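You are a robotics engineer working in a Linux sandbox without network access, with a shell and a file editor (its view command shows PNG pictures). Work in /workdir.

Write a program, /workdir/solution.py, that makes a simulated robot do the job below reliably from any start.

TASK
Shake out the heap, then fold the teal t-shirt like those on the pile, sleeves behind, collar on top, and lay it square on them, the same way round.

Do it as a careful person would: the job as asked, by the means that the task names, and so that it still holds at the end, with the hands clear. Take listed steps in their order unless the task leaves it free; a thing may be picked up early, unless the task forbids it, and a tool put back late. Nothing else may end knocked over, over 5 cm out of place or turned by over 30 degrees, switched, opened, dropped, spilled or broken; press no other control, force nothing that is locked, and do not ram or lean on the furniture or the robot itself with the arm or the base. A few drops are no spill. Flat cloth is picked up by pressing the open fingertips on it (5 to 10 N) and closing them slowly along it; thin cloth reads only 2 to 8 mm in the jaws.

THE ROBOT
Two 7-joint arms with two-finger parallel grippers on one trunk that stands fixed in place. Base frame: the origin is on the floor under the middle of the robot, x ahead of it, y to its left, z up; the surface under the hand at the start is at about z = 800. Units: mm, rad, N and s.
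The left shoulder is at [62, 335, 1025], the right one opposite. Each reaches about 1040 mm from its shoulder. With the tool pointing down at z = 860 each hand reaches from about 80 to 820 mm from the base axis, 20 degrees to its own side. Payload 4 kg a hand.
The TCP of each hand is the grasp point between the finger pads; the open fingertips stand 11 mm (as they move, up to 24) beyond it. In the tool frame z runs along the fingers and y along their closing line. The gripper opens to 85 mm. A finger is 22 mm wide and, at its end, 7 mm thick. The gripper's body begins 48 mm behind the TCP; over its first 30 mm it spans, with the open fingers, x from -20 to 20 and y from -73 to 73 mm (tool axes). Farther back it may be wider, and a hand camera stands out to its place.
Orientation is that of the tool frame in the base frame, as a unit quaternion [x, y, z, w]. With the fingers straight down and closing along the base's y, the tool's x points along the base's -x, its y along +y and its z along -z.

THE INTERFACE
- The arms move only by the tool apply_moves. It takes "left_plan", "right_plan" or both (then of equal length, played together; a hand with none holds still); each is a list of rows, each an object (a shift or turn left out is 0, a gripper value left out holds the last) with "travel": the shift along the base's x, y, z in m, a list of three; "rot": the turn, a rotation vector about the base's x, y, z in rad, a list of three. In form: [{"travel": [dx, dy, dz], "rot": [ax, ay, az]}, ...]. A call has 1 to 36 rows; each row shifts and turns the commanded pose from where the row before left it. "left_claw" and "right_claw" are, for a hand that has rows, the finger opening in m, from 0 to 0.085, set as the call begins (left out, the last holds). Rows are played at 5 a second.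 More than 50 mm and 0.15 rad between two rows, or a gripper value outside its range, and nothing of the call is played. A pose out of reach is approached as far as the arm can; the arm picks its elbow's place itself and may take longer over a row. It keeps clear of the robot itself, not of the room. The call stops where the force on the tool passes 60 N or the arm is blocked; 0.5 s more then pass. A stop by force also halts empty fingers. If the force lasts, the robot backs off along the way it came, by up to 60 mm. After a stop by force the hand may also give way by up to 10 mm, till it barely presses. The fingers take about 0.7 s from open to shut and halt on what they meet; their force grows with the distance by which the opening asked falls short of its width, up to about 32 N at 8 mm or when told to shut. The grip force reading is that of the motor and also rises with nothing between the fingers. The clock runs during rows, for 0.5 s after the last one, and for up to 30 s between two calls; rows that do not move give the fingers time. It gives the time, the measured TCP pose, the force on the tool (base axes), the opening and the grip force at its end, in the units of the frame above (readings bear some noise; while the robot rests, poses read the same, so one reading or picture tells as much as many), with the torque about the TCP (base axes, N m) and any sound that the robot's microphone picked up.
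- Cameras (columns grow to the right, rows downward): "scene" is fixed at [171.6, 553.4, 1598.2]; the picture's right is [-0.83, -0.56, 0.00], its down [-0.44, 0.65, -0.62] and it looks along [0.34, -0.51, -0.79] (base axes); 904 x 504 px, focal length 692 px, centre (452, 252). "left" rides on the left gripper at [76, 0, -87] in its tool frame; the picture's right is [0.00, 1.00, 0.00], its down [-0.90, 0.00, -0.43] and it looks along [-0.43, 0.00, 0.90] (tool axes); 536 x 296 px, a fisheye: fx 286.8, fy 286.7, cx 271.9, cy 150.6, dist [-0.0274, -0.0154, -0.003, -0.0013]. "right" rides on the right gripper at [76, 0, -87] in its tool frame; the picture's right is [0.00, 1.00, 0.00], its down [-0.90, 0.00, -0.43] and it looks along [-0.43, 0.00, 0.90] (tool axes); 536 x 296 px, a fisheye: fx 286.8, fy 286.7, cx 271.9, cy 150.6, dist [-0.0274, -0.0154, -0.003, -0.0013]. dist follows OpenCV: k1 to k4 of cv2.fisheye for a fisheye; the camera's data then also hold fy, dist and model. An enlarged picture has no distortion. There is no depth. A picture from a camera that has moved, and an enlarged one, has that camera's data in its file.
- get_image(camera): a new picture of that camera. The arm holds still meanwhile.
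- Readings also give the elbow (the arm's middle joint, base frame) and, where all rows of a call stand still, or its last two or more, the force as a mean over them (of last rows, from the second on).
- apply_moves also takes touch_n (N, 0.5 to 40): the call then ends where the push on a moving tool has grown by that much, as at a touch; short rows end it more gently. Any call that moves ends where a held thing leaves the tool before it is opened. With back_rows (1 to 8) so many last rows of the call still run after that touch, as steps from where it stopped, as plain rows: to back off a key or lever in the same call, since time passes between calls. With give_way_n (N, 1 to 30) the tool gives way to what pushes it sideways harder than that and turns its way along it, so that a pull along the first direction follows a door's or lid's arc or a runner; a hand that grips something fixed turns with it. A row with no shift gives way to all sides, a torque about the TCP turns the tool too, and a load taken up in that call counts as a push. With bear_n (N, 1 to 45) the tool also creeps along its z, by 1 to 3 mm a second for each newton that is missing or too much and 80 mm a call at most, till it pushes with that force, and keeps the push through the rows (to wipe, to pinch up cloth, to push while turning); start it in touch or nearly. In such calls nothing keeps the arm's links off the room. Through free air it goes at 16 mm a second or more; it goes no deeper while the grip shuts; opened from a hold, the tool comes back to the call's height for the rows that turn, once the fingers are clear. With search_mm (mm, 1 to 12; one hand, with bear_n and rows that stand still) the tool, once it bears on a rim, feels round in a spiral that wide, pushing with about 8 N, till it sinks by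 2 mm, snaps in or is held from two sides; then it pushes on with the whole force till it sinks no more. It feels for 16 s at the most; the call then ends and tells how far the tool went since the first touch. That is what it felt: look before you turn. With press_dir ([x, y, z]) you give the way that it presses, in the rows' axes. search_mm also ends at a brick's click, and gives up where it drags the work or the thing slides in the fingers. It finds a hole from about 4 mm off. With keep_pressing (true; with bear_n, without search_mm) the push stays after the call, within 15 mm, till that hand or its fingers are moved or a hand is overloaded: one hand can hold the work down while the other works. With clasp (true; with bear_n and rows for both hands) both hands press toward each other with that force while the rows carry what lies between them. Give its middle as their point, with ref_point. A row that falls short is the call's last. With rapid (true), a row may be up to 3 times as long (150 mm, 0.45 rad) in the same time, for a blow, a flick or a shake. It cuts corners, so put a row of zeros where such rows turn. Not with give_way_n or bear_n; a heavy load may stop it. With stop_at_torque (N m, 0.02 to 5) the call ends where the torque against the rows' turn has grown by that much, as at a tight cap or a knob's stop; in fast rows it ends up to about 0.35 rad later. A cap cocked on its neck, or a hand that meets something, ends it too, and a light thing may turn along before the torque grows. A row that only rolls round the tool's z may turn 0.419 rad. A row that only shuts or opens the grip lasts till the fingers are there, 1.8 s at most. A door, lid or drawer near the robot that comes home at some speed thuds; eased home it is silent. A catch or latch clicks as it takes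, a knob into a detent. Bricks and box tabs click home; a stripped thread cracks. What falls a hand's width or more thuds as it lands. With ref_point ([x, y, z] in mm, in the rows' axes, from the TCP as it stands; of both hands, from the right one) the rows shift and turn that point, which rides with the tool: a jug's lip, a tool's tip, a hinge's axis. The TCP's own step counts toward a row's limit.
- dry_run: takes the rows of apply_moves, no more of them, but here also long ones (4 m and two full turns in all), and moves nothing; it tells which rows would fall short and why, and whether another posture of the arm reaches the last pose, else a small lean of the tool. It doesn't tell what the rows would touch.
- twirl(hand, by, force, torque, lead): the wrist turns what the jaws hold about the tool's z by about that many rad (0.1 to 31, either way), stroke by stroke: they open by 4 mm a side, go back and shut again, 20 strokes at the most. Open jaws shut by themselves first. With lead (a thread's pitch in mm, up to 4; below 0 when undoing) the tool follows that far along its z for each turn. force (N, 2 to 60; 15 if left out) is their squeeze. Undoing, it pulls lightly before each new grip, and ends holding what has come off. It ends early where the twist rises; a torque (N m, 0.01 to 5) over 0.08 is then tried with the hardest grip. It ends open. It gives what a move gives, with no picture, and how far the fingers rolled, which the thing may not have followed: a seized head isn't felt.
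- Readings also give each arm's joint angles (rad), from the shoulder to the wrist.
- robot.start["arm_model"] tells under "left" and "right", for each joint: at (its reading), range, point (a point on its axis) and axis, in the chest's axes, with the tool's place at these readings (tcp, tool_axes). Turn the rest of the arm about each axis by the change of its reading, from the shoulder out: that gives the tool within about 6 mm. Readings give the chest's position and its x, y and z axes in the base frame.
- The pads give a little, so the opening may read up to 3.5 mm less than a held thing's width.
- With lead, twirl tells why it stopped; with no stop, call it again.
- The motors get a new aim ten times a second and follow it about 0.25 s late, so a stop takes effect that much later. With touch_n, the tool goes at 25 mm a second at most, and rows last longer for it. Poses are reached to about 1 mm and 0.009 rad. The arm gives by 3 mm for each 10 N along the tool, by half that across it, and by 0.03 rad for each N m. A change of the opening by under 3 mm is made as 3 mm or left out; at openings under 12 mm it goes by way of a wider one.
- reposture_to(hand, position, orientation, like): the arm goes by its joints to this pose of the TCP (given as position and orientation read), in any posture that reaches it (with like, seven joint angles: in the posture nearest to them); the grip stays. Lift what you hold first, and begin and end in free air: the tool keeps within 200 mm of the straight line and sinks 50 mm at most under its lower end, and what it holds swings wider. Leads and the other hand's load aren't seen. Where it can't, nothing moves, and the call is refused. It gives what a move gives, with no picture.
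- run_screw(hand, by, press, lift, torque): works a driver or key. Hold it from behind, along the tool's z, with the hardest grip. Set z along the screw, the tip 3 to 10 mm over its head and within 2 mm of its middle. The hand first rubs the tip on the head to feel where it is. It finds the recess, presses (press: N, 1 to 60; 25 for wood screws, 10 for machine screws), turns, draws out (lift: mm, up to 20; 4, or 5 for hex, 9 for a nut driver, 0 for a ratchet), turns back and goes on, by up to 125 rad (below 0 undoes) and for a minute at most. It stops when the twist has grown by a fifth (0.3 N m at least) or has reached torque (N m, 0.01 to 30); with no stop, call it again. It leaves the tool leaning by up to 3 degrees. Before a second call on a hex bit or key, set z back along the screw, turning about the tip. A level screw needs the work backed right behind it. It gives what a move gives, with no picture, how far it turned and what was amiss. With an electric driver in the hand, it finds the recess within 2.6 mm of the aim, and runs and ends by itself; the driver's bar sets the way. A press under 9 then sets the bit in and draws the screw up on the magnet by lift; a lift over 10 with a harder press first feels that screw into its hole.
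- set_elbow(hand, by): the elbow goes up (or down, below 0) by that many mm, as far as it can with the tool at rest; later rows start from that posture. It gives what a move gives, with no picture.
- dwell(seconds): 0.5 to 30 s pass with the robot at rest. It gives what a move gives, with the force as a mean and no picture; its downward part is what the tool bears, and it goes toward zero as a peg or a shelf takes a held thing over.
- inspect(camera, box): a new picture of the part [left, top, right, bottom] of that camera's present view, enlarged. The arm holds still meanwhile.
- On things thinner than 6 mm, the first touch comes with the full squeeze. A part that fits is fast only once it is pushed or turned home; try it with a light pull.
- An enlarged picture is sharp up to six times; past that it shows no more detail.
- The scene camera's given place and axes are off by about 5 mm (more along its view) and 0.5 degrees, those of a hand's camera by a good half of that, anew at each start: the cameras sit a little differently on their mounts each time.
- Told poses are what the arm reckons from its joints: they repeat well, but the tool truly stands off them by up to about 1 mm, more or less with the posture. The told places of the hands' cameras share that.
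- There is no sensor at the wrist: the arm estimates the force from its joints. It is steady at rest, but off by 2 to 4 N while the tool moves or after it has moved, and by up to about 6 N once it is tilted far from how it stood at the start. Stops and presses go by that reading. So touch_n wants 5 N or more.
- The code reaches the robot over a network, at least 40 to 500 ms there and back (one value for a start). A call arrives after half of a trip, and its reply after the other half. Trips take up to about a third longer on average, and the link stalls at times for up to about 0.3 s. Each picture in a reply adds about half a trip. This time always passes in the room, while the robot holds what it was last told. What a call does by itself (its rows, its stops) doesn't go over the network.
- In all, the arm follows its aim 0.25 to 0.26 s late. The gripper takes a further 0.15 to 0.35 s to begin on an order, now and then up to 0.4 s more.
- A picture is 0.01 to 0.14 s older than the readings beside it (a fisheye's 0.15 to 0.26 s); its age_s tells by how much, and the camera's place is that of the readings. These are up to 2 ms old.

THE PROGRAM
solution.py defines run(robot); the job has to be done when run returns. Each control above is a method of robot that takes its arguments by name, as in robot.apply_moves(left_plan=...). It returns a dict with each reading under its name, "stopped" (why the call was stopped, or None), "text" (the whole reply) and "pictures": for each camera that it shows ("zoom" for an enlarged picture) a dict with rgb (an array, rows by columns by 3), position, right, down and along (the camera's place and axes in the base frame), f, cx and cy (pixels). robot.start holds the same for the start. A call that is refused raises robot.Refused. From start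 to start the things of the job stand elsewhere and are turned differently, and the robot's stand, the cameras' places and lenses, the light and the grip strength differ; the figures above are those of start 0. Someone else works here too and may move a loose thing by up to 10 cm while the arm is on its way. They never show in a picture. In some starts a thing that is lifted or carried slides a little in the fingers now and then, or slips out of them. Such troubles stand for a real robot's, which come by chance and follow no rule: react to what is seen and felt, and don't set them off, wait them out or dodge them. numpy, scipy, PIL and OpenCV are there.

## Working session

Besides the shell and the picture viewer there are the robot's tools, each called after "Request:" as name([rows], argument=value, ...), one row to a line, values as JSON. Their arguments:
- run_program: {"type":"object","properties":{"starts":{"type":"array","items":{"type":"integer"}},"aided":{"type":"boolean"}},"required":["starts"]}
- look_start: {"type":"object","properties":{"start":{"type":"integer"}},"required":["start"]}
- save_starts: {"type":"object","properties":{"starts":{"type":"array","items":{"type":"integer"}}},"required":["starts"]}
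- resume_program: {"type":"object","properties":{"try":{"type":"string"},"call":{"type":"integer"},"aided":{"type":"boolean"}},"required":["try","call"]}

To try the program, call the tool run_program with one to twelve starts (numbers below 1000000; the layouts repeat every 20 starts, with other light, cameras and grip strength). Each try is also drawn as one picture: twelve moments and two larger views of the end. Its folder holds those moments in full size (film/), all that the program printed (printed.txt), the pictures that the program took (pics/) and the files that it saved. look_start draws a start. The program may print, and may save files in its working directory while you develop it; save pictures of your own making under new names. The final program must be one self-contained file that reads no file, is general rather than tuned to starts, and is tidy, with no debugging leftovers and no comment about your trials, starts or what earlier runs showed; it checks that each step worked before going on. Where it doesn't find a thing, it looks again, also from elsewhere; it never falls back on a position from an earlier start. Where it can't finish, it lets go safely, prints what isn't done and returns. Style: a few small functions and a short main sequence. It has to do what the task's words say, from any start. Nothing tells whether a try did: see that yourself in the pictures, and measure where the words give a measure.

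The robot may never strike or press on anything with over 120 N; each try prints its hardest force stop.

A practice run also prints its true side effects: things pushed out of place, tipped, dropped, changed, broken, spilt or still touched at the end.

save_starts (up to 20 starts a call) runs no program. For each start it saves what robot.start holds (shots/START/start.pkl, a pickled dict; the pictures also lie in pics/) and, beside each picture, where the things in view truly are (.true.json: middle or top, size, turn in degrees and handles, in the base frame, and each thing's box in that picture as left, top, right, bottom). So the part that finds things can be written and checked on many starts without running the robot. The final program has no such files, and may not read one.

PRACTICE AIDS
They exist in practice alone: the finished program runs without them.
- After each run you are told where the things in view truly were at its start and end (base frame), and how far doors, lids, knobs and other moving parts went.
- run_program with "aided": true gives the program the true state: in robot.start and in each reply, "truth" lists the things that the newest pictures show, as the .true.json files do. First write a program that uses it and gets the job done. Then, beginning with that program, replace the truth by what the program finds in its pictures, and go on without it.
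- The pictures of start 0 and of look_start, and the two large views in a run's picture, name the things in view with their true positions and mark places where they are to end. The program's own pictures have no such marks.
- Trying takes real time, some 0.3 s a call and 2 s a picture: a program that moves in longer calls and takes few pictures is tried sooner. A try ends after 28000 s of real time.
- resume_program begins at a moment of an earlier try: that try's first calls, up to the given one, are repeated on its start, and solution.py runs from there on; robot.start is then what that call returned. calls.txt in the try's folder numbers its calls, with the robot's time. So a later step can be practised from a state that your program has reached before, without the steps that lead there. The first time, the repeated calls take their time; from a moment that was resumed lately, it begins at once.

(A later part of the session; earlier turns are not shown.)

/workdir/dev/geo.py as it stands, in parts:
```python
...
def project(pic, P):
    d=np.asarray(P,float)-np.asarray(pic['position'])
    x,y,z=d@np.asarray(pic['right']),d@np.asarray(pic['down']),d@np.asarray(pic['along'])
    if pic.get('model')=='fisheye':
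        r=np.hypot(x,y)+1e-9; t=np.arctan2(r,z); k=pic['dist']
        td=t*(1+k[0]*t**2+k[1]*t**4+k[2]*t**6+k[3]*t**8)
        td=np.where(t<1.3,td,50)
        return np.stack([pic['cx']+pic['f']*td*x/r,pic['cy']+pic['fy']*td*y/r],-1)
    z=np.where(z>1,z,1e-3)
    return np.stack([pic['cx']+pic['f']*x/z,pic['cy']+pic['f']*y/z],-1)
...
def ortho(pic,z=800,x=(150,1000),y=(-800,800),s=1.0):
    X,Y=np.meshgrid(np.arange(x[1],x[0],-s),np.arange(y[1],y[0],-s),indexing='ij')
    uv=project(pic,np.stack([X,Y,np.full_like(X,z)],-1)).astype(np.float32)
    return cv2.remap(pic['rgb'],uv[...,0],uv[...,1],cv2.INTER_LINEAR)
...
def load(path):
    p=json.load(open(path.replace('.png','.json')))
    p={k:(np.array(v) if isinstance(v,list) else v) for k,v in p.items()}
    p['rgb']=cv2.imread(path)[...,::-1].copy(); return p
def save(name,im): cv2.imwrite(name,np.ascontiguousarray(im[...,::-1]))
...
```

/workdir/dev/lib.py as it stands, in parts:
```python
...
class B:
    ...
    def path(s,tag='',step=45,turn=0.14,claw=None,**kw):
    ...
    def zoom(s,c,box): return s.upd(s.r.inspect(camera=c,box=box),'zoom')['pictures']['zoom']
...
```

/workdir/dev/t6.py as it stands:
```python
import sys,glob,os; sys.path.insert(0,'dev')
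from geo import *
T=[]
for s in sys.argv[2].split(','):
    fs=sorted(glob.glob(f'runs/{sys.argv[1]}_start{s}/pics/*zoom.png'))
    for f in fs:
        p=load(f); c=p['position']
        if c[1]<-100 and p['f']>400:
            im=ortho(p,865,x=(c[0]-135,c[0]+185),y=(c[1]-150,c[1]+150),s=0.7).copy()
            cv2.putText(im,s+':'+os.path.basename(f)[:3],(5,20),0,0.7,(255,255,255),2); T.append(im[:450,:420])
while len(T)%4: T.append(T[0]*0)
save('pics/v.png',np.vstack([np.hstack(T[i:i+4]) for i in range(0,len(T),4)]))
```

```bash
cd /workdir; for s in 0 1 2 3 4 5 6 7 8 9 14 19; do echo "== $s"; grep -v '^#\|^      q\|TRUTH\|^  \|^Trace' runs/016_start$s/log.txt | cut -c1-170; done; python dev/t6.py 016 0,3,4,5,6,7,9,14
```

```text
== 0
0 {'cap': 370, 'scoop': 56, 'wipe': 0, 'drag': 15, 'spread': 'A', 'lt': 0, 'rt': 0}
FIT 28944 False 0.207 [405. 140. 190.]
OP shake_out right 8.1
SPAN 247 3.7
SPAN 420 2.8
SPAN 441 3.1
STRETCHED 500
FIT 74172 False 0.522 [566. 314. 141.]
CREASED 0.897 [664. 334. 132.   2.  69.]
OP sleeve left [638. 475.] 3.1
SPAN 475 2.8
STRETCHED 517
FIT 85208 False 0.592 [555. 279. 143.]
CREASED 0.939 [598. 286. 145.   3. 122.]
OP spread 278 302 2.5 3.1
TAUT 327 303
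FIT 137164 False 0.946 [518.  86. 264.]
FOLD 1 [92. 82.] [231. 118.] 2.8 1.9
FIRST 0.954 [530.  81. 262. 355.  94.]
FOLD -1 [89. 87.] [255.  92.] 2.8 2.5
STRIP [516.  87. 262.] [433. 187.] 0.894
HEM [373. 366.] 2.8 3.1
BUNDLE [517. 100. 264.] [216. 192.] 0.903
PILE [[436.5, -257.0], 0.0, [225.0, 188.0], [428.1, -255.4], 841.5]
PICK 8.1 6.8 [[456.0, 196.0], [598.0, 198.0]]
LIFTED 6.8 6.5
CHECK [[3.0, 7.0], [8.0, -7.0]] [236. 188.] 0.883 360.0 [12. 11.]
GOOD
RuntimeError: first check

== 1
1 {'cap': 370, 'scoop': 56, 'wipe': 0, 'drag': 45, 'spread': 'B', 'lt': 0, 'rt': 0}
FIT 28064 False 0.202 [395. 124. 190.]
OP shake_out right 4.1
SPAN 232 3.6
SPAN 437 3.6
SPAN 419 2.9
STRETCHED 475
FIT 86964 False 0.568 [618. 131. 263.]
CREASED 0.893 [712. 348. 119.   4.   7.]
OP sleeve left [508. 433.] 2.9
SPAN 473 3.1
STRETCHED 514
FIT 82528 False 0.571 [565. 279. 142.]
CREASED 0.915 [614. 295. 141.   2. 115.]
OP spread 258 279 3.1 2.4
TAUT 295 283
FIT 132492 False 0.929 [490.  77. 262.]
OP spread 308 328 2.9 2.4
TAUT 359 347
FIT 139352 False 0.966 [526.  69. 268.]
FOLD 1 [92. 82.] [247. 114.] 1.9 1.9
FIRST 0.971 [537.  66. 266. 359.  97.]
FOLD -1 [89. 79.] [242. 109.] 2.9 3.1
STRIP [522.  66. 266.] [440. 188.] 0.89
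HEM [381. 369.] 2.9 3.1
BUNDLE [520.  54. 267.] [225. 191.] 0.916
PILE [[451.2, -163.3], 7.2, [226.1, 192.2], [441.8, -162.5], 840.0]
PICK 6.7 6.5 [[451.0, 167.0], [598.0, 163.0]]
LIFTED 6.5 6.0
RuntimeError: time cap

== 2
2 {'cap': 370, 'scoop': 56, 'wipe': 20, 'drag': 15, 'spread': 'C', 'lt': 0, 'rt': 0}
FIT 28236 False 0.203 [402. 137. 190.]
OP shake_out right 8.2
SPAN 248 2.0
SPAN 407 3.1
SPAN 396 2.7
STRETCHED 465
FIT 70240 False 0.501 [585. 189. 220.]
CREASED 0.835 [665. 159. 230.  -1.  71.]
OP sleeve right [693.  37.] 3.1
SPAN 372 3.1
STRETCHED 450
FIT 64324 True 0.459 [576. 302. 136.]
CREASED 0.788 [645. 162. 221.   1.  84.]
OP shake_out left 4.8
SPAN 294 4.1
SPAN 357 2.4
SPAN 456 2.4
STRETCHED 518
FIT 93704 True 0.641 [561. 266. 141.]
CREASED 0.947 [590. 268. 145.   0. 134.]
OP spread 308 315 2.7 2.4
TAUT 351 327
FIT 130512 True 0.911 [528.  73. 271.]
OP hem [[673.0, 370.0], [393.0, 380.0]]
STRETCHED 303
FIT 121564 False 0.856 [483. 233. 177.]
CREASED 0.935 [487. 237. 177.   2. 279.]
RuntimeError: time cap

== 3
3 {'cap': 370, 'scoop': 56, 'wipe': 20, 'drag': 45, 'spread': 'A', 'lt': 0, 'rt': 0}
FIT 28004 False 0.201 [394. 128. 190.]
OP shake_out right 4.0
SPAN 231 2.4
SPAN 460 2.8
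STRETCHED 504
FIT 89264 False 0.618 [550. 273. 141.]
CREASED 0.957 [586. 286. 143.   1. 129.]
OP spread 288 304 2.4 2.8
TAUT 339 315
FIT 140652 False 0.959 [520.  82. 265.]
FOLD 1 [92. 82.] [238. 109.] 3.2 2.4
FIRST 0.969 [527.  83. 264. 356.  93.]
FOLD -1 [90. 80.] [252. 108.] 2.4 2.8
STRIP [511.  84. 263.] [433. 189.] 0.894
HEM [375. 370.] 3.6 3.2
BUNDLE [511.  84. 265.] [217. 189.] 0.927
PILE [[458.2, -212.5], -2.3, [226.0, 189.4], [448.9, -210.6], 837.2]
PICK 7.2 6.4 [[447.0, 190.0], [593.0, 183.0]]
LIFTED 6.4 6.4
CHECK [[3.0, 9.0], [-5.0, 0.0]] [224. 198.] 0.888 288.0 [13.  2.]
GOOD
RuntimeError: first check

== 4
4 {'cap': 370, 'scoop': 56, 'wipe': 0, 'drag': 15, 'spread': 'B', 'lt': 10, 'rt': 15}
FIT 28292 False 0.203 [403. 141. 190.]
OP shake_out right 3.0
SPAN 244 2.3
SPAN 454 2.3
STRETCHED 501
FIT 100212 False 0.704 [708. 237.   3.]
CREASED 0.946 [698. 244. 183.   4.  23.]
OP hem [[424.0, 361.0], [446.0, 80.0]]
STRETCHED 294
FIT 127680 True 0.899 [471. 249. 177.]
OP spread 308 312 2.7 2.3
TAUT 335 323
FIT 134552 True 0.944 [519.  75. 270.]
OP hem [[666.0, 382.0], [384.0, 387.0]]
STRETCHED 291
FIT 129584 False 0.905 [454. 194. 184.]
OP spread 308 293 2.7 2.7
TAUT 330 318
FIT 133788 False 0.94 [530.  74. 273.]
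FOLD 1 [92. 82.] [240. 115.] 2.7 2.3
FIRST 0.969 [542.  77. 271. 364.  78.]
FOLD -1 [102.  92.] [220.  92.] 2.3 2.7
STRIP [514.  80. 271.] [424. 179.] 0.942
HEM [361. 365.] 3.0 3.4
BUNDLE [505.  91. 275.] [211. 187.] 0.931
PILE [[460.3, -307.4], -5.0, [226.1, 188.4], [452.4, -305.0], 836.5]
PICK 6.8 6.8 [[425.0, 179.0], [568.0, 195.0]]
LIFTED 6.5 6.5
CHECK [[13.0, 11.0], [-13.0, -5.0]] [227. 194.] 0.881 64.0 [24. -2.]
GOOD
RuntimeError: first check

== 5
5 {'cap': 370, 'scoop': 56, 'wipe': 0, 'drag': 45, 'spread': 'C', 'lt': 10, 'rt': 15}
FIT 27472 False 0.197 [395. 130. 190.]
OP shake_out right 4.4
SPAN 231 2.2
SPAN 472 3.0
STRETCHED 513
FIT 97924 False 0.634 [697. 235.   1.]
CREASED 0.943 [572. 280. 145.   2. 142.]
OP spread 308 315 2.2 3.0
TAUT 341 317
FIT 138724 False 0.959 [533.  76. 268.]
FOLD 1 [92. 82.] [240. 116.] 2.2 3.0
FIRST 0.969 [545.  76. 267. 358.  90.]
FOLD -1 [93. 78.] [244. 114.] 3.0 3.0
STRIP [523.  81. 264.] [419. 186.] 0.927
HEM [357. 364.] 3.3 3.3
BUNDLE [525.  93. 264.] [216. 193.] 0.927
PILE [[442.6, -218.0], -1.2, [226.9, 189.2], [431.4, -215.6], 843.4]
PICK 7.8 5.2 [[463.0, 198.0], [610.0, 189.0]]
LIFTED 6.3 5.2
CHECK [[3.0, 16.0], [-6.0, -3.0]] [224. 202.] 0.881 324.0 [17.  3.]
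GOOD
RuntimeError: first check

== 6
6 {'cap': 370, 'scoop': 56, 'wipe': 20, 'drag': 15, 'spread': 'A', 'lt': 10, 'rt': 15}
FIT 28416 False 0.204 [407. 139. 190.]
OP shake_out right 9.2
SPAN 211 2.7
SPAN 400 3.1
SPAN 443 2.3
STRETCHED 502
FIT 92860 False 0.645 [550. 281. 140.]
CREASED 0.952 [575. 286. 141.  -0. 136.]
OP spread 308 330 2.3 2.3
TAUT 358 334
FIT 139552 False 0.963 [530.  74. 268.]
FOLD 1 [92. 82.] [247. 113.] 2.3 2.3
FIRST 0.964 [541.  71. 267. 357.  85.]
FOLD -1 [96. 78.] [241. 112.] 3.1 3.1
STRIP [520.  74. 264.] [441. 181.] 0.9
HEM [382. 369.] 2.7 3.1
BUNDLE [519.  76. 265.] [219. 185.] 0.902
PILE [[462.6, -301.5], -1.2, [226.9, 188.1], [454.2, -300.4], 841.2]
PICK 8.8 6.7 [[458.0, 180.0], [596.0, 178.0]]
LIFTED 8.4 6.3
CHECK [[-5.0, 13.0], [-1.0, -8.0]] [221. 193.] 0.867 348.0 [ 0. 14.]
GOOD
RuntimeError: first check

== 7
7 {'cap': 370, 'scoop': 56, 'wipe': 20, 'drag': 45, 'spread': 'B', 'lt': 10, 'rt': 15}
FIT 28760 False 0.206 [404. 140. 190.]
OP shake_out right 4.0
SPAN 233 3.6
SPAN 450 2.3
STRETCHED 503
FIT 77012 False 0.527 [561. 302. 139.]
CREASED 0.902 [670. 314. 133.   1.  64.]
OP hem [[492.0, 173.0], [712.0, -22.0]]
STRETCHED 317
FIT 126752 False 0.885 [452. 252. 177.]
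OP spread 308 307 2.3 2.7
TAUT 323 311
FIT 138752 False 0.956 [540.  81. 271.]
FOLD 1 [92. 82.] [227. 121.] 2.7 2.3
FIRST 0.96 [545.  85. 270. 361.  91.]
FOLD -1 [89. 79.] [253. 101.] 2.7 2.3
STRIP [530.  85. 269.] [435. 180.] 0.912
HEM [376. 373.] 2.7 3.1
BUNDLE [531.  97. 269.] [215. 183.] 0.9
PILE [[451.5, -214.5], 0.0, [223.0, 187.0], [442.4, -212.9], 843.9]
PICK 6.7 6.3 [[466.0, 187.0], [598.0, 195.0]]
LIFTED 6.3 6.1
CHECK [[3.0, 19.0], [8.0, -2.0]] [234. 204.] 0.815 392.0 [7. 1.]
BAD the shirt is not square on the pile
RuntimeError: first check

== 8
8 {'cap': 370, 'scoop': 56, 'wipe': 0, 'drag': 15, 'spread': 'C', 'lt': 0, 'rt': 15}
FIT 28676 False 0.206 [407. 134. 190.]
OP shake_out right 10.4
SPAN 210 6.0
SPAN 408 3.2
SPAN 425 3.2
STRETCHED 483
FIT 86456 False 0.606 [574. 308. 144.]
CREASED 0.933 [618. 327. 136.   2. 113.]
OP sleeve left [710. 481.] 3.6
SPAN 461 2.4
STRETCHED 505
FIT 80976 False 0.564 [570. 176. 223.]
CREASED 0.927 [638. 317. 140.   2.  98.]
OP sleeve right [490. 133.] 2.4
SPAN 450 2.8
STRETCHED 510
FIT 111092 False 0.778 [712. 239.   2.]
CREASED 0.921 [728. 240.   2.   2.   7.]
OP hem [[412.0, 375.0], [418.0, 79.0]]
STRETCHED 310
FIT 133956 False 0.932 [459. 225. 179.]
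OP spread 308 314 3.2 3.2
TAUT 356 332
FIT 141988 False 0.972 [524.  66. 269.]
FOLD 1 [92. 82.] [262. 115.] 2.4 2.0
RuntimeError: time cap

== 9
9 {'cap': 370, 'scoop': 56, 'wipe': 0, 'drag': 45, 'spread': 'A', 'lt': 0, 'rt': 15}
FIT 28456 False 0.205 [400. 140. 190.]
OP shake_out right 7.6
SPAN 257 3.6
SPAN 421 3.2
SPAN 443 2.4
STRETCHED 500
FIT 94012 False 0.661 [558. 273. 138.]
CREASED 0.947 [581. 281. 134.  -3. 133.]
OP spread 278 303 2.4 2.8
TAUT 329 305
FIT 135084 False 0.928 [513.  81. 265.]
OP spread 308 326 2.4 2.8
TAUT 351 327
FIT 137384 False 0.952 [519.  73. 268.]
FOLD 1 [92. 82.] [252. 116.] 2.8 3.2
FIRST 0.952 [529.  75. 266. 358.  86.]
FOLD -1 [97. 91.] [230.  80.] 2.0 2.8
STRIP [502.  75. 266.] [431. 188.] 0.918
HEM [372. 362.] 3.2 2.4
BUNDLE [505.  93. 264.] [214. 192.] 0.938
PILE [[468.8, -170.5], 4.1, [226.5, 190.8], [459.9, -168.9], 849.5]
PICK 8.0 7.6 [[444.0, 196.0], [587.0, 186.0]]
LIFTED 7.6 7.6
CHECK [[8.0, 6.0], [-4.0, 10.0]] [230. 207.] 0.873 392.0 [ 22. -14.]
BAD the shirt does not lie smooth on the pile
RuntimeError: first check

== 14
10 {'cap': 370, 'scoop': 56, 'wipe': 20, 'drag': 15, 'spread': 'B', 'lt': 0, 'rt': 15}
FIT 27060 False 0.194 [391. 126. 190.]
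OP shake_out right 3.2
SPAN 243 2.8
SPAN 471 2.4
STRETCHED 514
FIT 113808 False 0.789 [548. 293. 141.]
CREASED 0.971 [553. 295. 141.   0. 181.]
OP spread 308 334 2.8 2.4
TAUT 356 344
FIT 136332 False 0.938 [513.  67. 267.]
FOLD 1 [92. 82.] [236. 120.] 2.4 2.8
FIRST 0.964 [524.  69. 265. 357.  86.]
FOLD -1 [98. 87.] [226.  91.] 2.0 2.8
STRIP [500.  75. 265.] [430. 193.] 0.892
HEM [372. 368.] 3.2 3.2
BUNDLE [496.  84. 267.] [212. 189.] 0.902
PILE [[459.0, -231.5], 9.1, [226.8, 188.6], [450.4, -231.6], 839.1]
PICK 6.8 6.8 [[429.0, 173.0], [570.0, 181.0]]
LIFTED 6.8 6.4
CHECK [[4.0, 15.0], [-7.0, 2.0]] [224. 205.] 0.849 60.0 [13.  1.]
GOOD
RuntimeError: first check

== 19
11 {'cap': 370, 'scoop': 56, 'wipe': 20, 'drag': 45, 'spread': 'C', 'lt': 0, 'rt': 15}
FIT 28768 False 0.206 [402. 141. 190.]
OP shake_out right 8.0
SPAN 262 2.0
SPAN 432 2.8
SPAN 452 2.4
STRETCHED 480
FIT 82732 False 0.565 [536. 169. 228.]
CREASED 0.91 [683. 339. 121.   1.  31.]
OP sleeve left [554. 441.] 2.8
SPAN 461 2.8
STRETCHED 503
FIT 85356 False 0.591 [569. 285. 140.]
CREASED 0.951 [618. 298. 140.   1. 110.]
OP spread 258 263 2.4 2.8
TAUT 279 255
FIT 129544 True 0.903 [505. 104. 258.]
OP hem [[719.0, 382.0], [469.0, 400.0]]
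STRETCHED 296
FIT 119920 False 0.837 [464. 184. 186.]
CREASED 0.898 [478. 185. 186.   3. 286.]
OP sleeve left [446. 399.] 2.8
SPAN 442 4.0
STRETCHED 495
FIT 86452 False 0.59 [557. 162. 223.]
CREASED 0.935 [601. 278. 153.   5. 116.]
OP spread 288 293 2.4 2.4
TAUT 322 298
FIT 133760 False 0.929 [526.  83. 266.]
OP spread 308 319 2.8 3.2
TAUT 336 312
RuntimeError: time cap
```

View /workdir/pics/v.png

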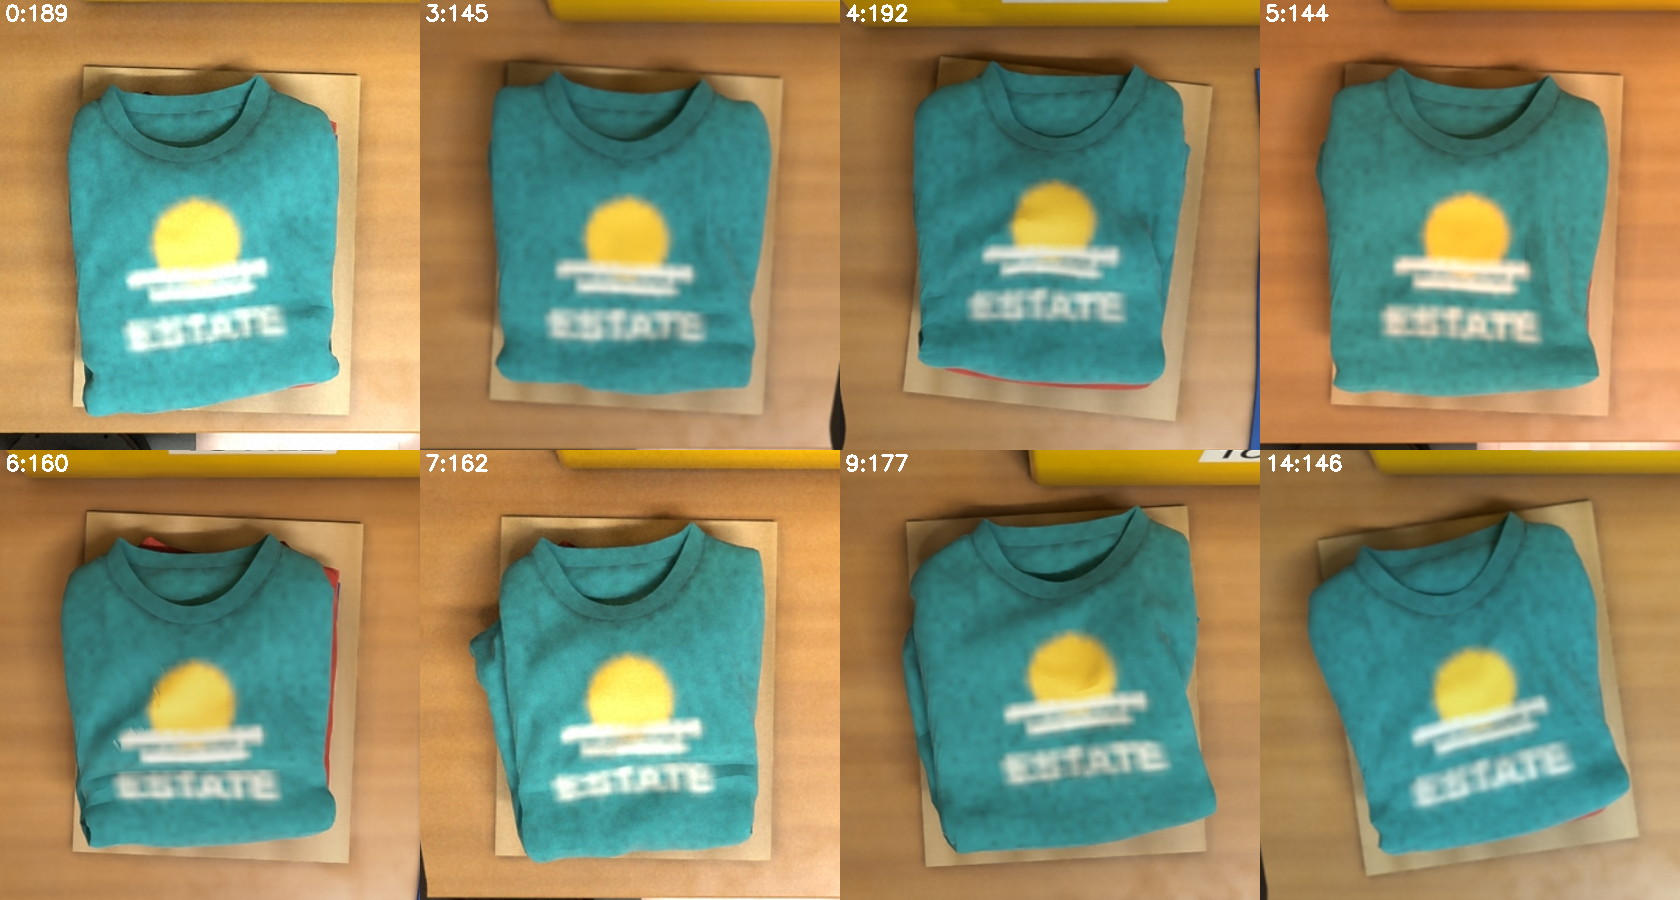

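```bash
cd /workdir; ls runs/016_start3 runs/016_start3/film; for s in 0 3 4 5 6 7 9 14; do grep TRUTH runs/016_start$s/log.txt | tail -1; done; f=$(ls runs/016_start3/pics/*true.json | tail -1); echo $f; python -c "
import json,sys
d=json.load(open('$f'))
print(json.dumps(d)[:2500])"
```

```text
runs/016_start3:
calls.txt
film
film.png
log.txt
pics
printed.txt
solution.py

runs/016_start3/film:
00_0s.png
01_25s.png
02_42s.png
03_58s.png
04_78s.png
05_96s.png
06_107s.png
07_130s.png
08_155s.png
09_186s.png
10_228s.png
11_242s.png
   TRUTH {'own_corners': [[495.0, -192.0, 856.0], [524.0, -292.0, 857.0], [464.0, -224.0, 874.0], [469.0, -285.0, 868.0]], 'neck': [545.0, -236.0, 849.0], 'lies_open': 0.28, 'top_z': 886.0, 'corners': [[320.0, -172.0, 872.0], [351.0, -345.0, 872.0], [530.0, -335.0, 863.0], [532.0, -159.0, 850.0]]}
   TRUTH {'own_corners': [[551.0, -125.0, 849.0], [539.0, -260.0, 854.0], [491.0, -199.0, 857.0], [488.0, -253.0, 858.0]], 'neck': [562.0, -212.0, 849.0], 'lies_open': 0.28, 'top_z': 882.0, 'corners': [[353.0, -296.0, 871.0], [549.0, -307.0, 854.0], [563.0, -122.0, 861.0], [362.0, -125.0, 868.0]]}
   TRUTH {'own_corners': [[562.0, -228.0, 850.0], [542.0, -341.0, 852.0], [484.0, -285.0, 863.0], [489.0, -330.0, 859.0]], 'neck': [579.0, -316.0, 847.0], 'lies_open': 0.28, 'top_z': 888.0, 'corners': [[363.0, -380.0, 867.0], [569.0, -393.0, 853.0], [568.0, -227.0, 859.0], [375.0, -214.0, 876.0]]}
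   TRUTH {'own_corners': [[529.0, -142.0, 851.0], [534.0, -251.0, 853.0], [480.0, -179.0, 860.0], [483.0, -250.0, 864.0]], 'neck': [557.0, -217.0, 849.0], 'lies_open': 0.29, 'top_z': 884.0, 'corners': [[352.0, -299.0, 872.0], [543.0, -306.0, 857.0], [552.0, -117.0, 850.0], [348.0, -122.0, 864.0]]}
   TRUTH {'own_corners': [[544.0, -227.0, 850.0], [550.0, -339.0, 856.0], [474.0, -263.0, 862.0], [485.0, -326.0, 863.0]], 'neck': [560.0, -289.0, 849.0], 'lies_open': 0.26, 'top_z': 889.0, 'corners': [[355.0, -215.0, 869.0], [366.0, -382.0, 875.0], [549.0, -377.0, 862.0], [547.0, -199.0, 850.0]]}
   TRUTH {'own_corners': [[509.0, -120.0, 850.0], [508.0, -227.0, 859.0], [474.0, -190.0, 873.0], [470.0, -257.0, 858.0]], 'neck': [557.0, -199.0, 849.0], 'lies_open': 0.28, 'top_z': 887.0, 'corners': [[340.0, -134.0, 870.0], [348.0, -289.0, 871.0], [553.0, -300.0, 855.0], [542.0, -119.0, 852.0]]}
   TRUTH {'own_corners': [[526.0, -89.0, 849.0], [538.0, -213.0, 857.0], [496.0, -133.0, 865.0], [508.0, -190.0, 860.0]], 'neck': [588.0, -173.0, 849.0], 'lies_open': 0.29, 'top_z': 898.0, 'corners': [[362.0, -101.0, 869.0], [389.0, -273.0, 883.0], [578.0, -262.0, 847.0], [556.0, -75.0, 861.0]]}
   TRUTH {'own_corners': [[538.0, -132.0, 854.0], [548.0, -239.0, 863.0], [477.0, -197.0, 859.0], [500.0, -242.0, 857.0]], 'neck': [564.0, -204.0, 849.0], 'lies_open': 0.28, 'top_z': 885.0, 'corners': [[343.0, -173.0, 870.0], [391.0, -333.0, 881.0], [572.0, -293.0, 858.0], [526.0, -111.0, 858.0]]}
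ls: cannot access 'runs/016_start3/pics/*true.json': No such file or directory
Traceback (most recent call last):
  File "<string>", line 3, in <module>
    d=json.load(open(''))
                ~~~~^^^^
FileNotFoundError: [Errno 2] No such file or directory: ''
```

View /workdir/runs/016_start3/film.png

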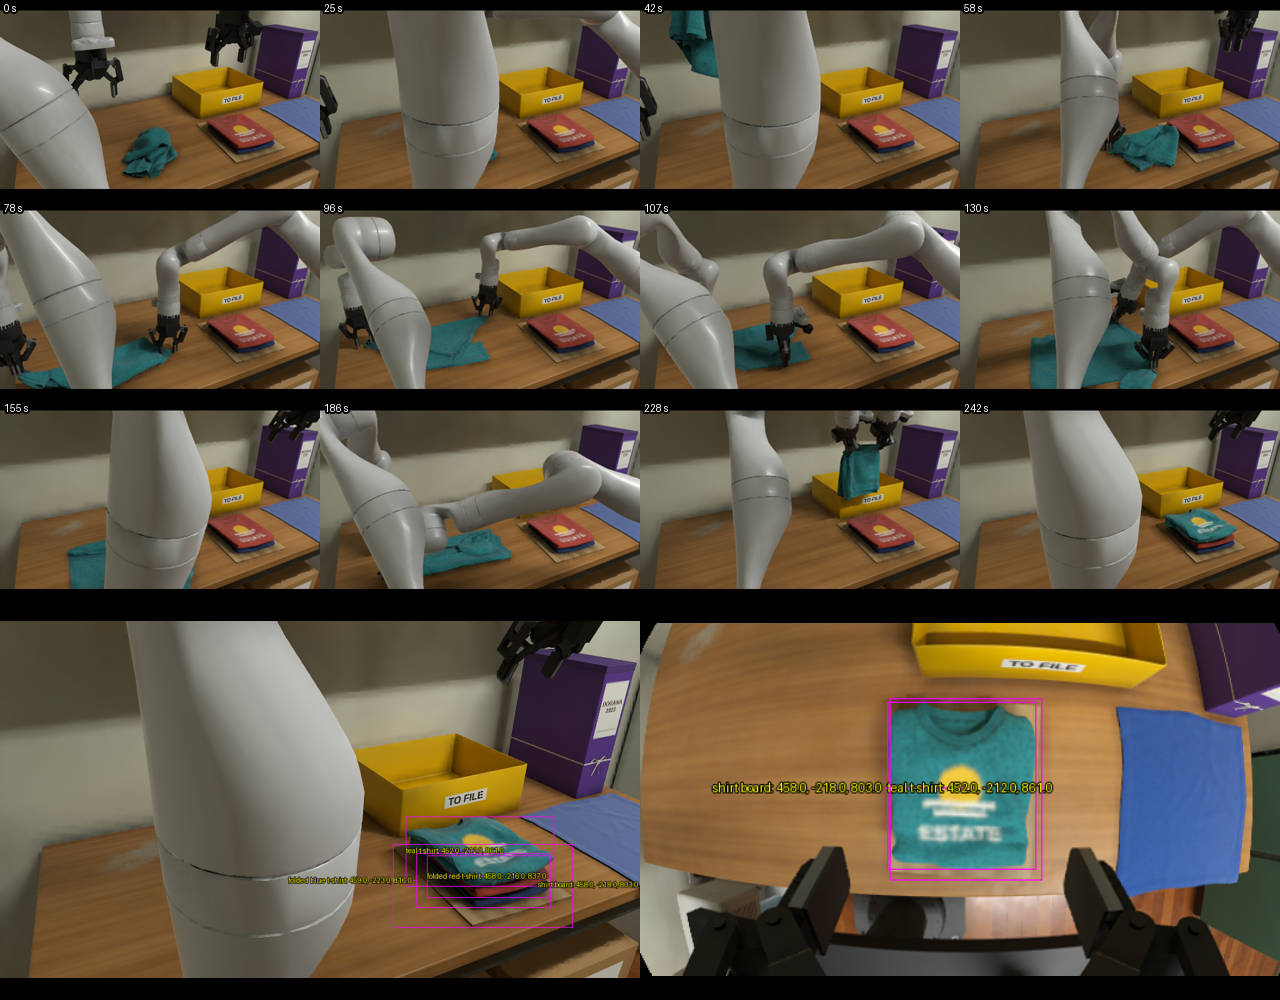

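```bash
cd /workdir; for s in 0 3 4 5 6 7 9 14; do echo $s $(grep TRUTH runs/016_start$s/log.txt | grep -o "'top_z': [0-9.]*" | cut -d' ' -f2 | tail -9); done; for s in 0 5; do echo 011 $s $(grep TRUTH runs/011_start$s/log.txt | grep -o "'top_z': [0-9.]*" | cut -d' ' -f2 | tail -9); done; python - <<'E'
from PIL import Image
import glob, numpy as np
T=[]
for s in (0,3,4,5,6,7,9,14):
    f=sorted(glob.glob(f'/workdir/runs/016_start{s}/film/*.png'))[-1]
    im=np.array(Image.open(f).convert('RGB')); 
    import cv2
    hsv=cv2.cvtColor(im,cv2.COLOR_RGB2HSV).astype(int)
    m=(hsv[...,0]>70)&(hsv[...,0]<98)&(hsv[...,1]>100)&(hsv[...,2]>40)
    ys,xs=np.nonzero(m); cy,cx=int(np.median(ys)),int(np.median(xs))
    print(im.shape,cy,cx)
    w=im.shape[1]//7
    c=im[max(cy-int(w*.6),0):cy+int(w*.8),cx-w:cx+w]
    T.append(cv2.resize(c,(480,336),interpolation=cv2.INTER_CUBIC))
Image.fromarray(np.vstack([np.hstack(T[:4]),np.hstack(T[4:])])).save('/workdir/pics/v.png')
E
```

```text
0 837.0 837.0 845.0 845.0 845.0 845.0 1137.0 903.0 886.0
3 828.0 828.0 840.0 840.0 840.0 840.0 1133.0 896.0 882.0
4 841.0 841.0 838.0 838.0 838.0 838.0 1123.0 893.0 888.0
5 831.0 831.0 840.0 840.0 840.0 840.0 1129.0 894.0 884.0
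6 836.0 836.0 845.0 845.0 845.0 845.0 1136.0 893.0 889.0
7 833.0 833.0 844.0 844.0 844.0 844.0 1139.0 902.0 887.0
9 835.0 835.0 834.0 834.0 834.0 834.0 1137.0 903.0 898.0
14 830.0 830.0 845.0 845.0 845.0 845.0 1128.0 896.0 885.0
011 0 847.0 847.0 898.0 898.0 1115.0 1097.0 896.0 887.0 887.0
011 5 848.0 848.0 898.0 898.0 1118.0 1103.0 894.0 885.0 885.0
(400, 640, 3) 112 427
(400, 640, 3) 254 486
(400, 640, 3) 162 396
numpy/_core/fromnumeric.py:3860: RuntimeWarning: Mean of empty slice.
  return _methods._mean(a, axis=axis, dtype=dtype,
numpy/_core/_methods.py:144: RuntimeWarning: invalid value encountered in scalar divide
  ret = ret.dtype.type(ret / rcount)
Traceback (most recent call last):
  File "<stdin>", line 10, in <module>
ValueError: cannot convert float NaN to integer
```

View /workdir/pics/v.png

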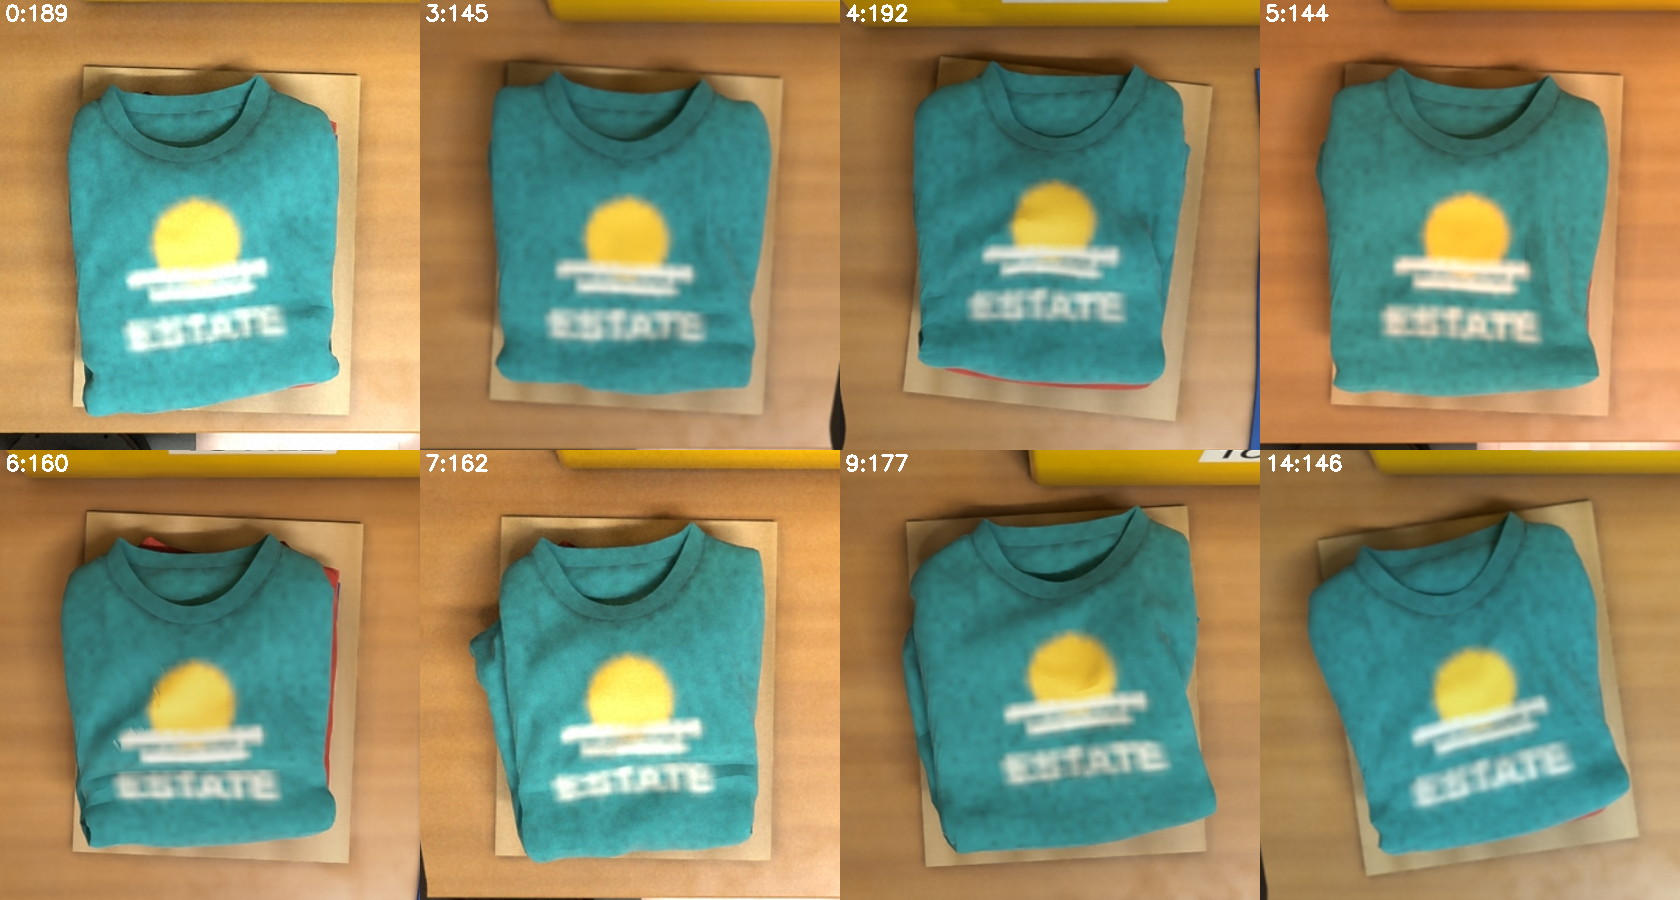

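```bash
cd /workdir; cat > dev/t15.py <<'E'
from PIL import Image
import glob, sys, numpy as np, cv2
T=[]
for s in sys.argv[2].split(','):
    f=sorted(glob.glob(f'/workdir/runs/{sys.argv[1]}_start{s}/film/*.png'))[-1]
    im=np.array(Image.open(f).convert('RGB'))
    hsv=cv2.cvtColor(im,cv2.COLOR_RGB2HSV).astype(int)
    m=(hsv[...,0]>65)&(hsv[...,0]<100)&(hsv[...,1]>90)&(hsv[...,2]>30)
    m=cv2.erode(m.astype(np.uint8),np.ones((3,3)))
    ys,xs=np.nonzero(m)
    if len(ys)>50:
        cy,cx=int(np.median(ys)),int(np.median(xs)); w=80
        im=np.pad(im,((w,w),(w,w),(0,0)))[cy+w-48:cy+w+64,cx:cx+2*w]
    c=cv2.resize(im,(480,336),interpolation=cv2.INTER_CUBIC); cv2.putText(c,s,(5,20),0,0.7,(255,255,255),2); T.append(c)
while len(T)%4: T.append(T[0]*0)
Image.fromarray(np.vstack([np.hstack(T[i:i+4]) for i in range(0,len(T),4)])).save('/workdir/pics/w.png')
E
python dev/t15.py 016 0,3,4,5,6,7,9,14
```

```text
(no output)
```

View /workdir/pics/w.png

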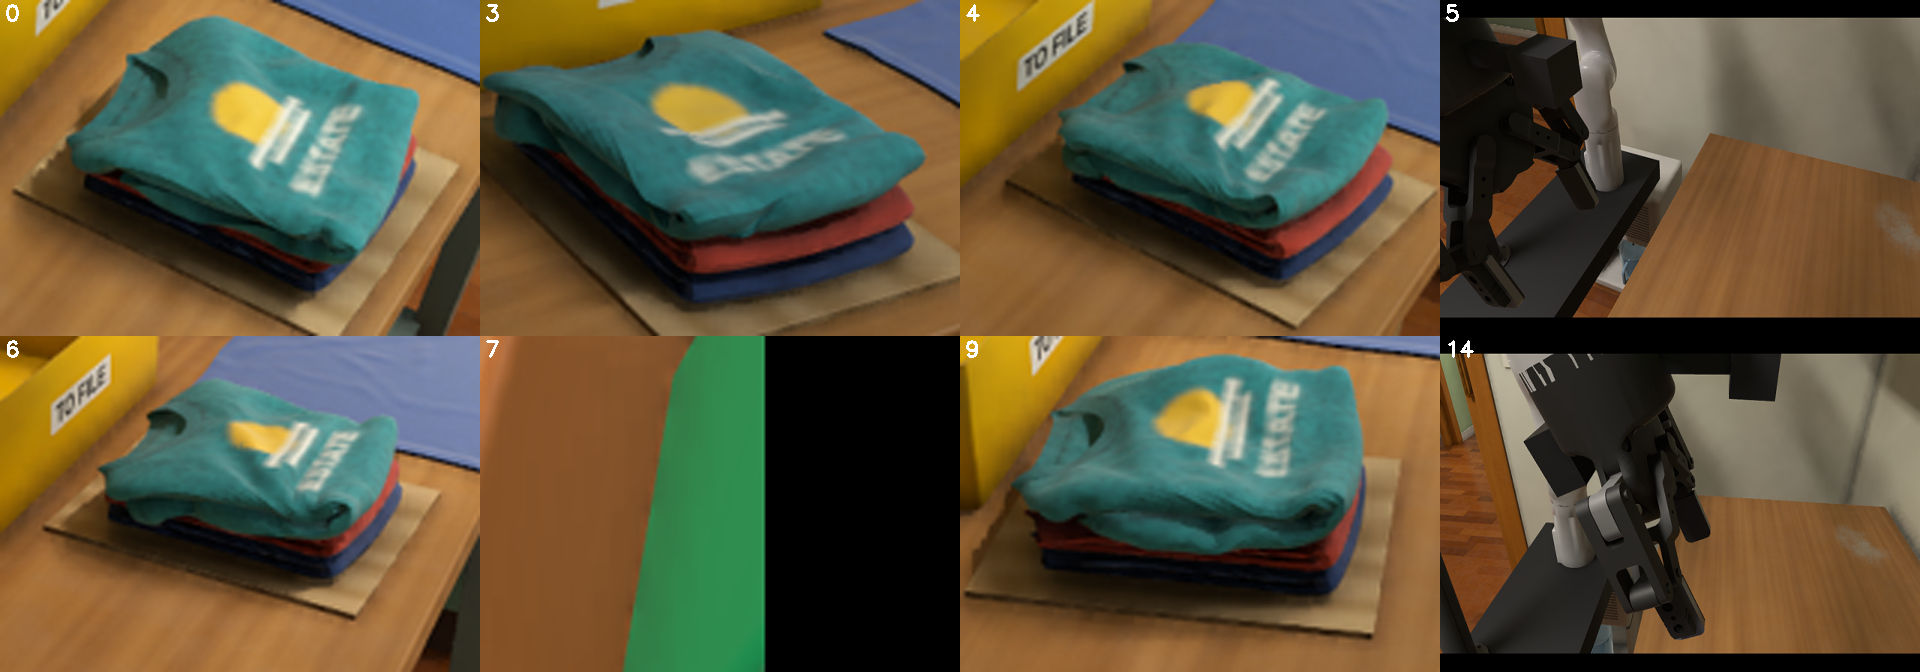

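```bash
cd /workdir; cat > dev/t16.py <<'E'
import sys,glob,os; sys.path.insert(0,'dev')
from geo import *
rows=[]
for s in sys.argv[2].split(','):
    fs=sorted(glob.glob(f'runs/{sys.argv[1]}_start{s}/pics/*zoom.png'))
    T=[]
    for f in fs:
        p=load(f); c=p['position']
        if c[1]>100 and p['f']>400 and open(f[:-4]+'.json').read():
            T.append((f,p))
    import json
    mx=max(p['f'] for f,p in T)
    T=[(f,p) for f,p in T if p['f']>0.95*mx][-4:]
    ims=[]
    for (f,p),box in zip(T,[((260,790),(-50,440)),((260,790),(-50,440)),((260,790),(-50,440)),((260,790),(-50,440))]):
        im=ortho(p,810,x=box[0],y=box[1],s=1.1).copy(); cv2.putText(im,s+':'+os.path.basename(f)[:3],(5,20),0,0.7,(255,255,255),2); ims.append(im[:480,:445])
    rows.append(np.hstack(ims))
save('pics/v.png',np.vstack(rows))
E
python dev/t16.py 016 0,7,9 && cp pics/v.png pics/v1.png; python dev/t16.py 016 3,4,6
```

```text
(no output)
```

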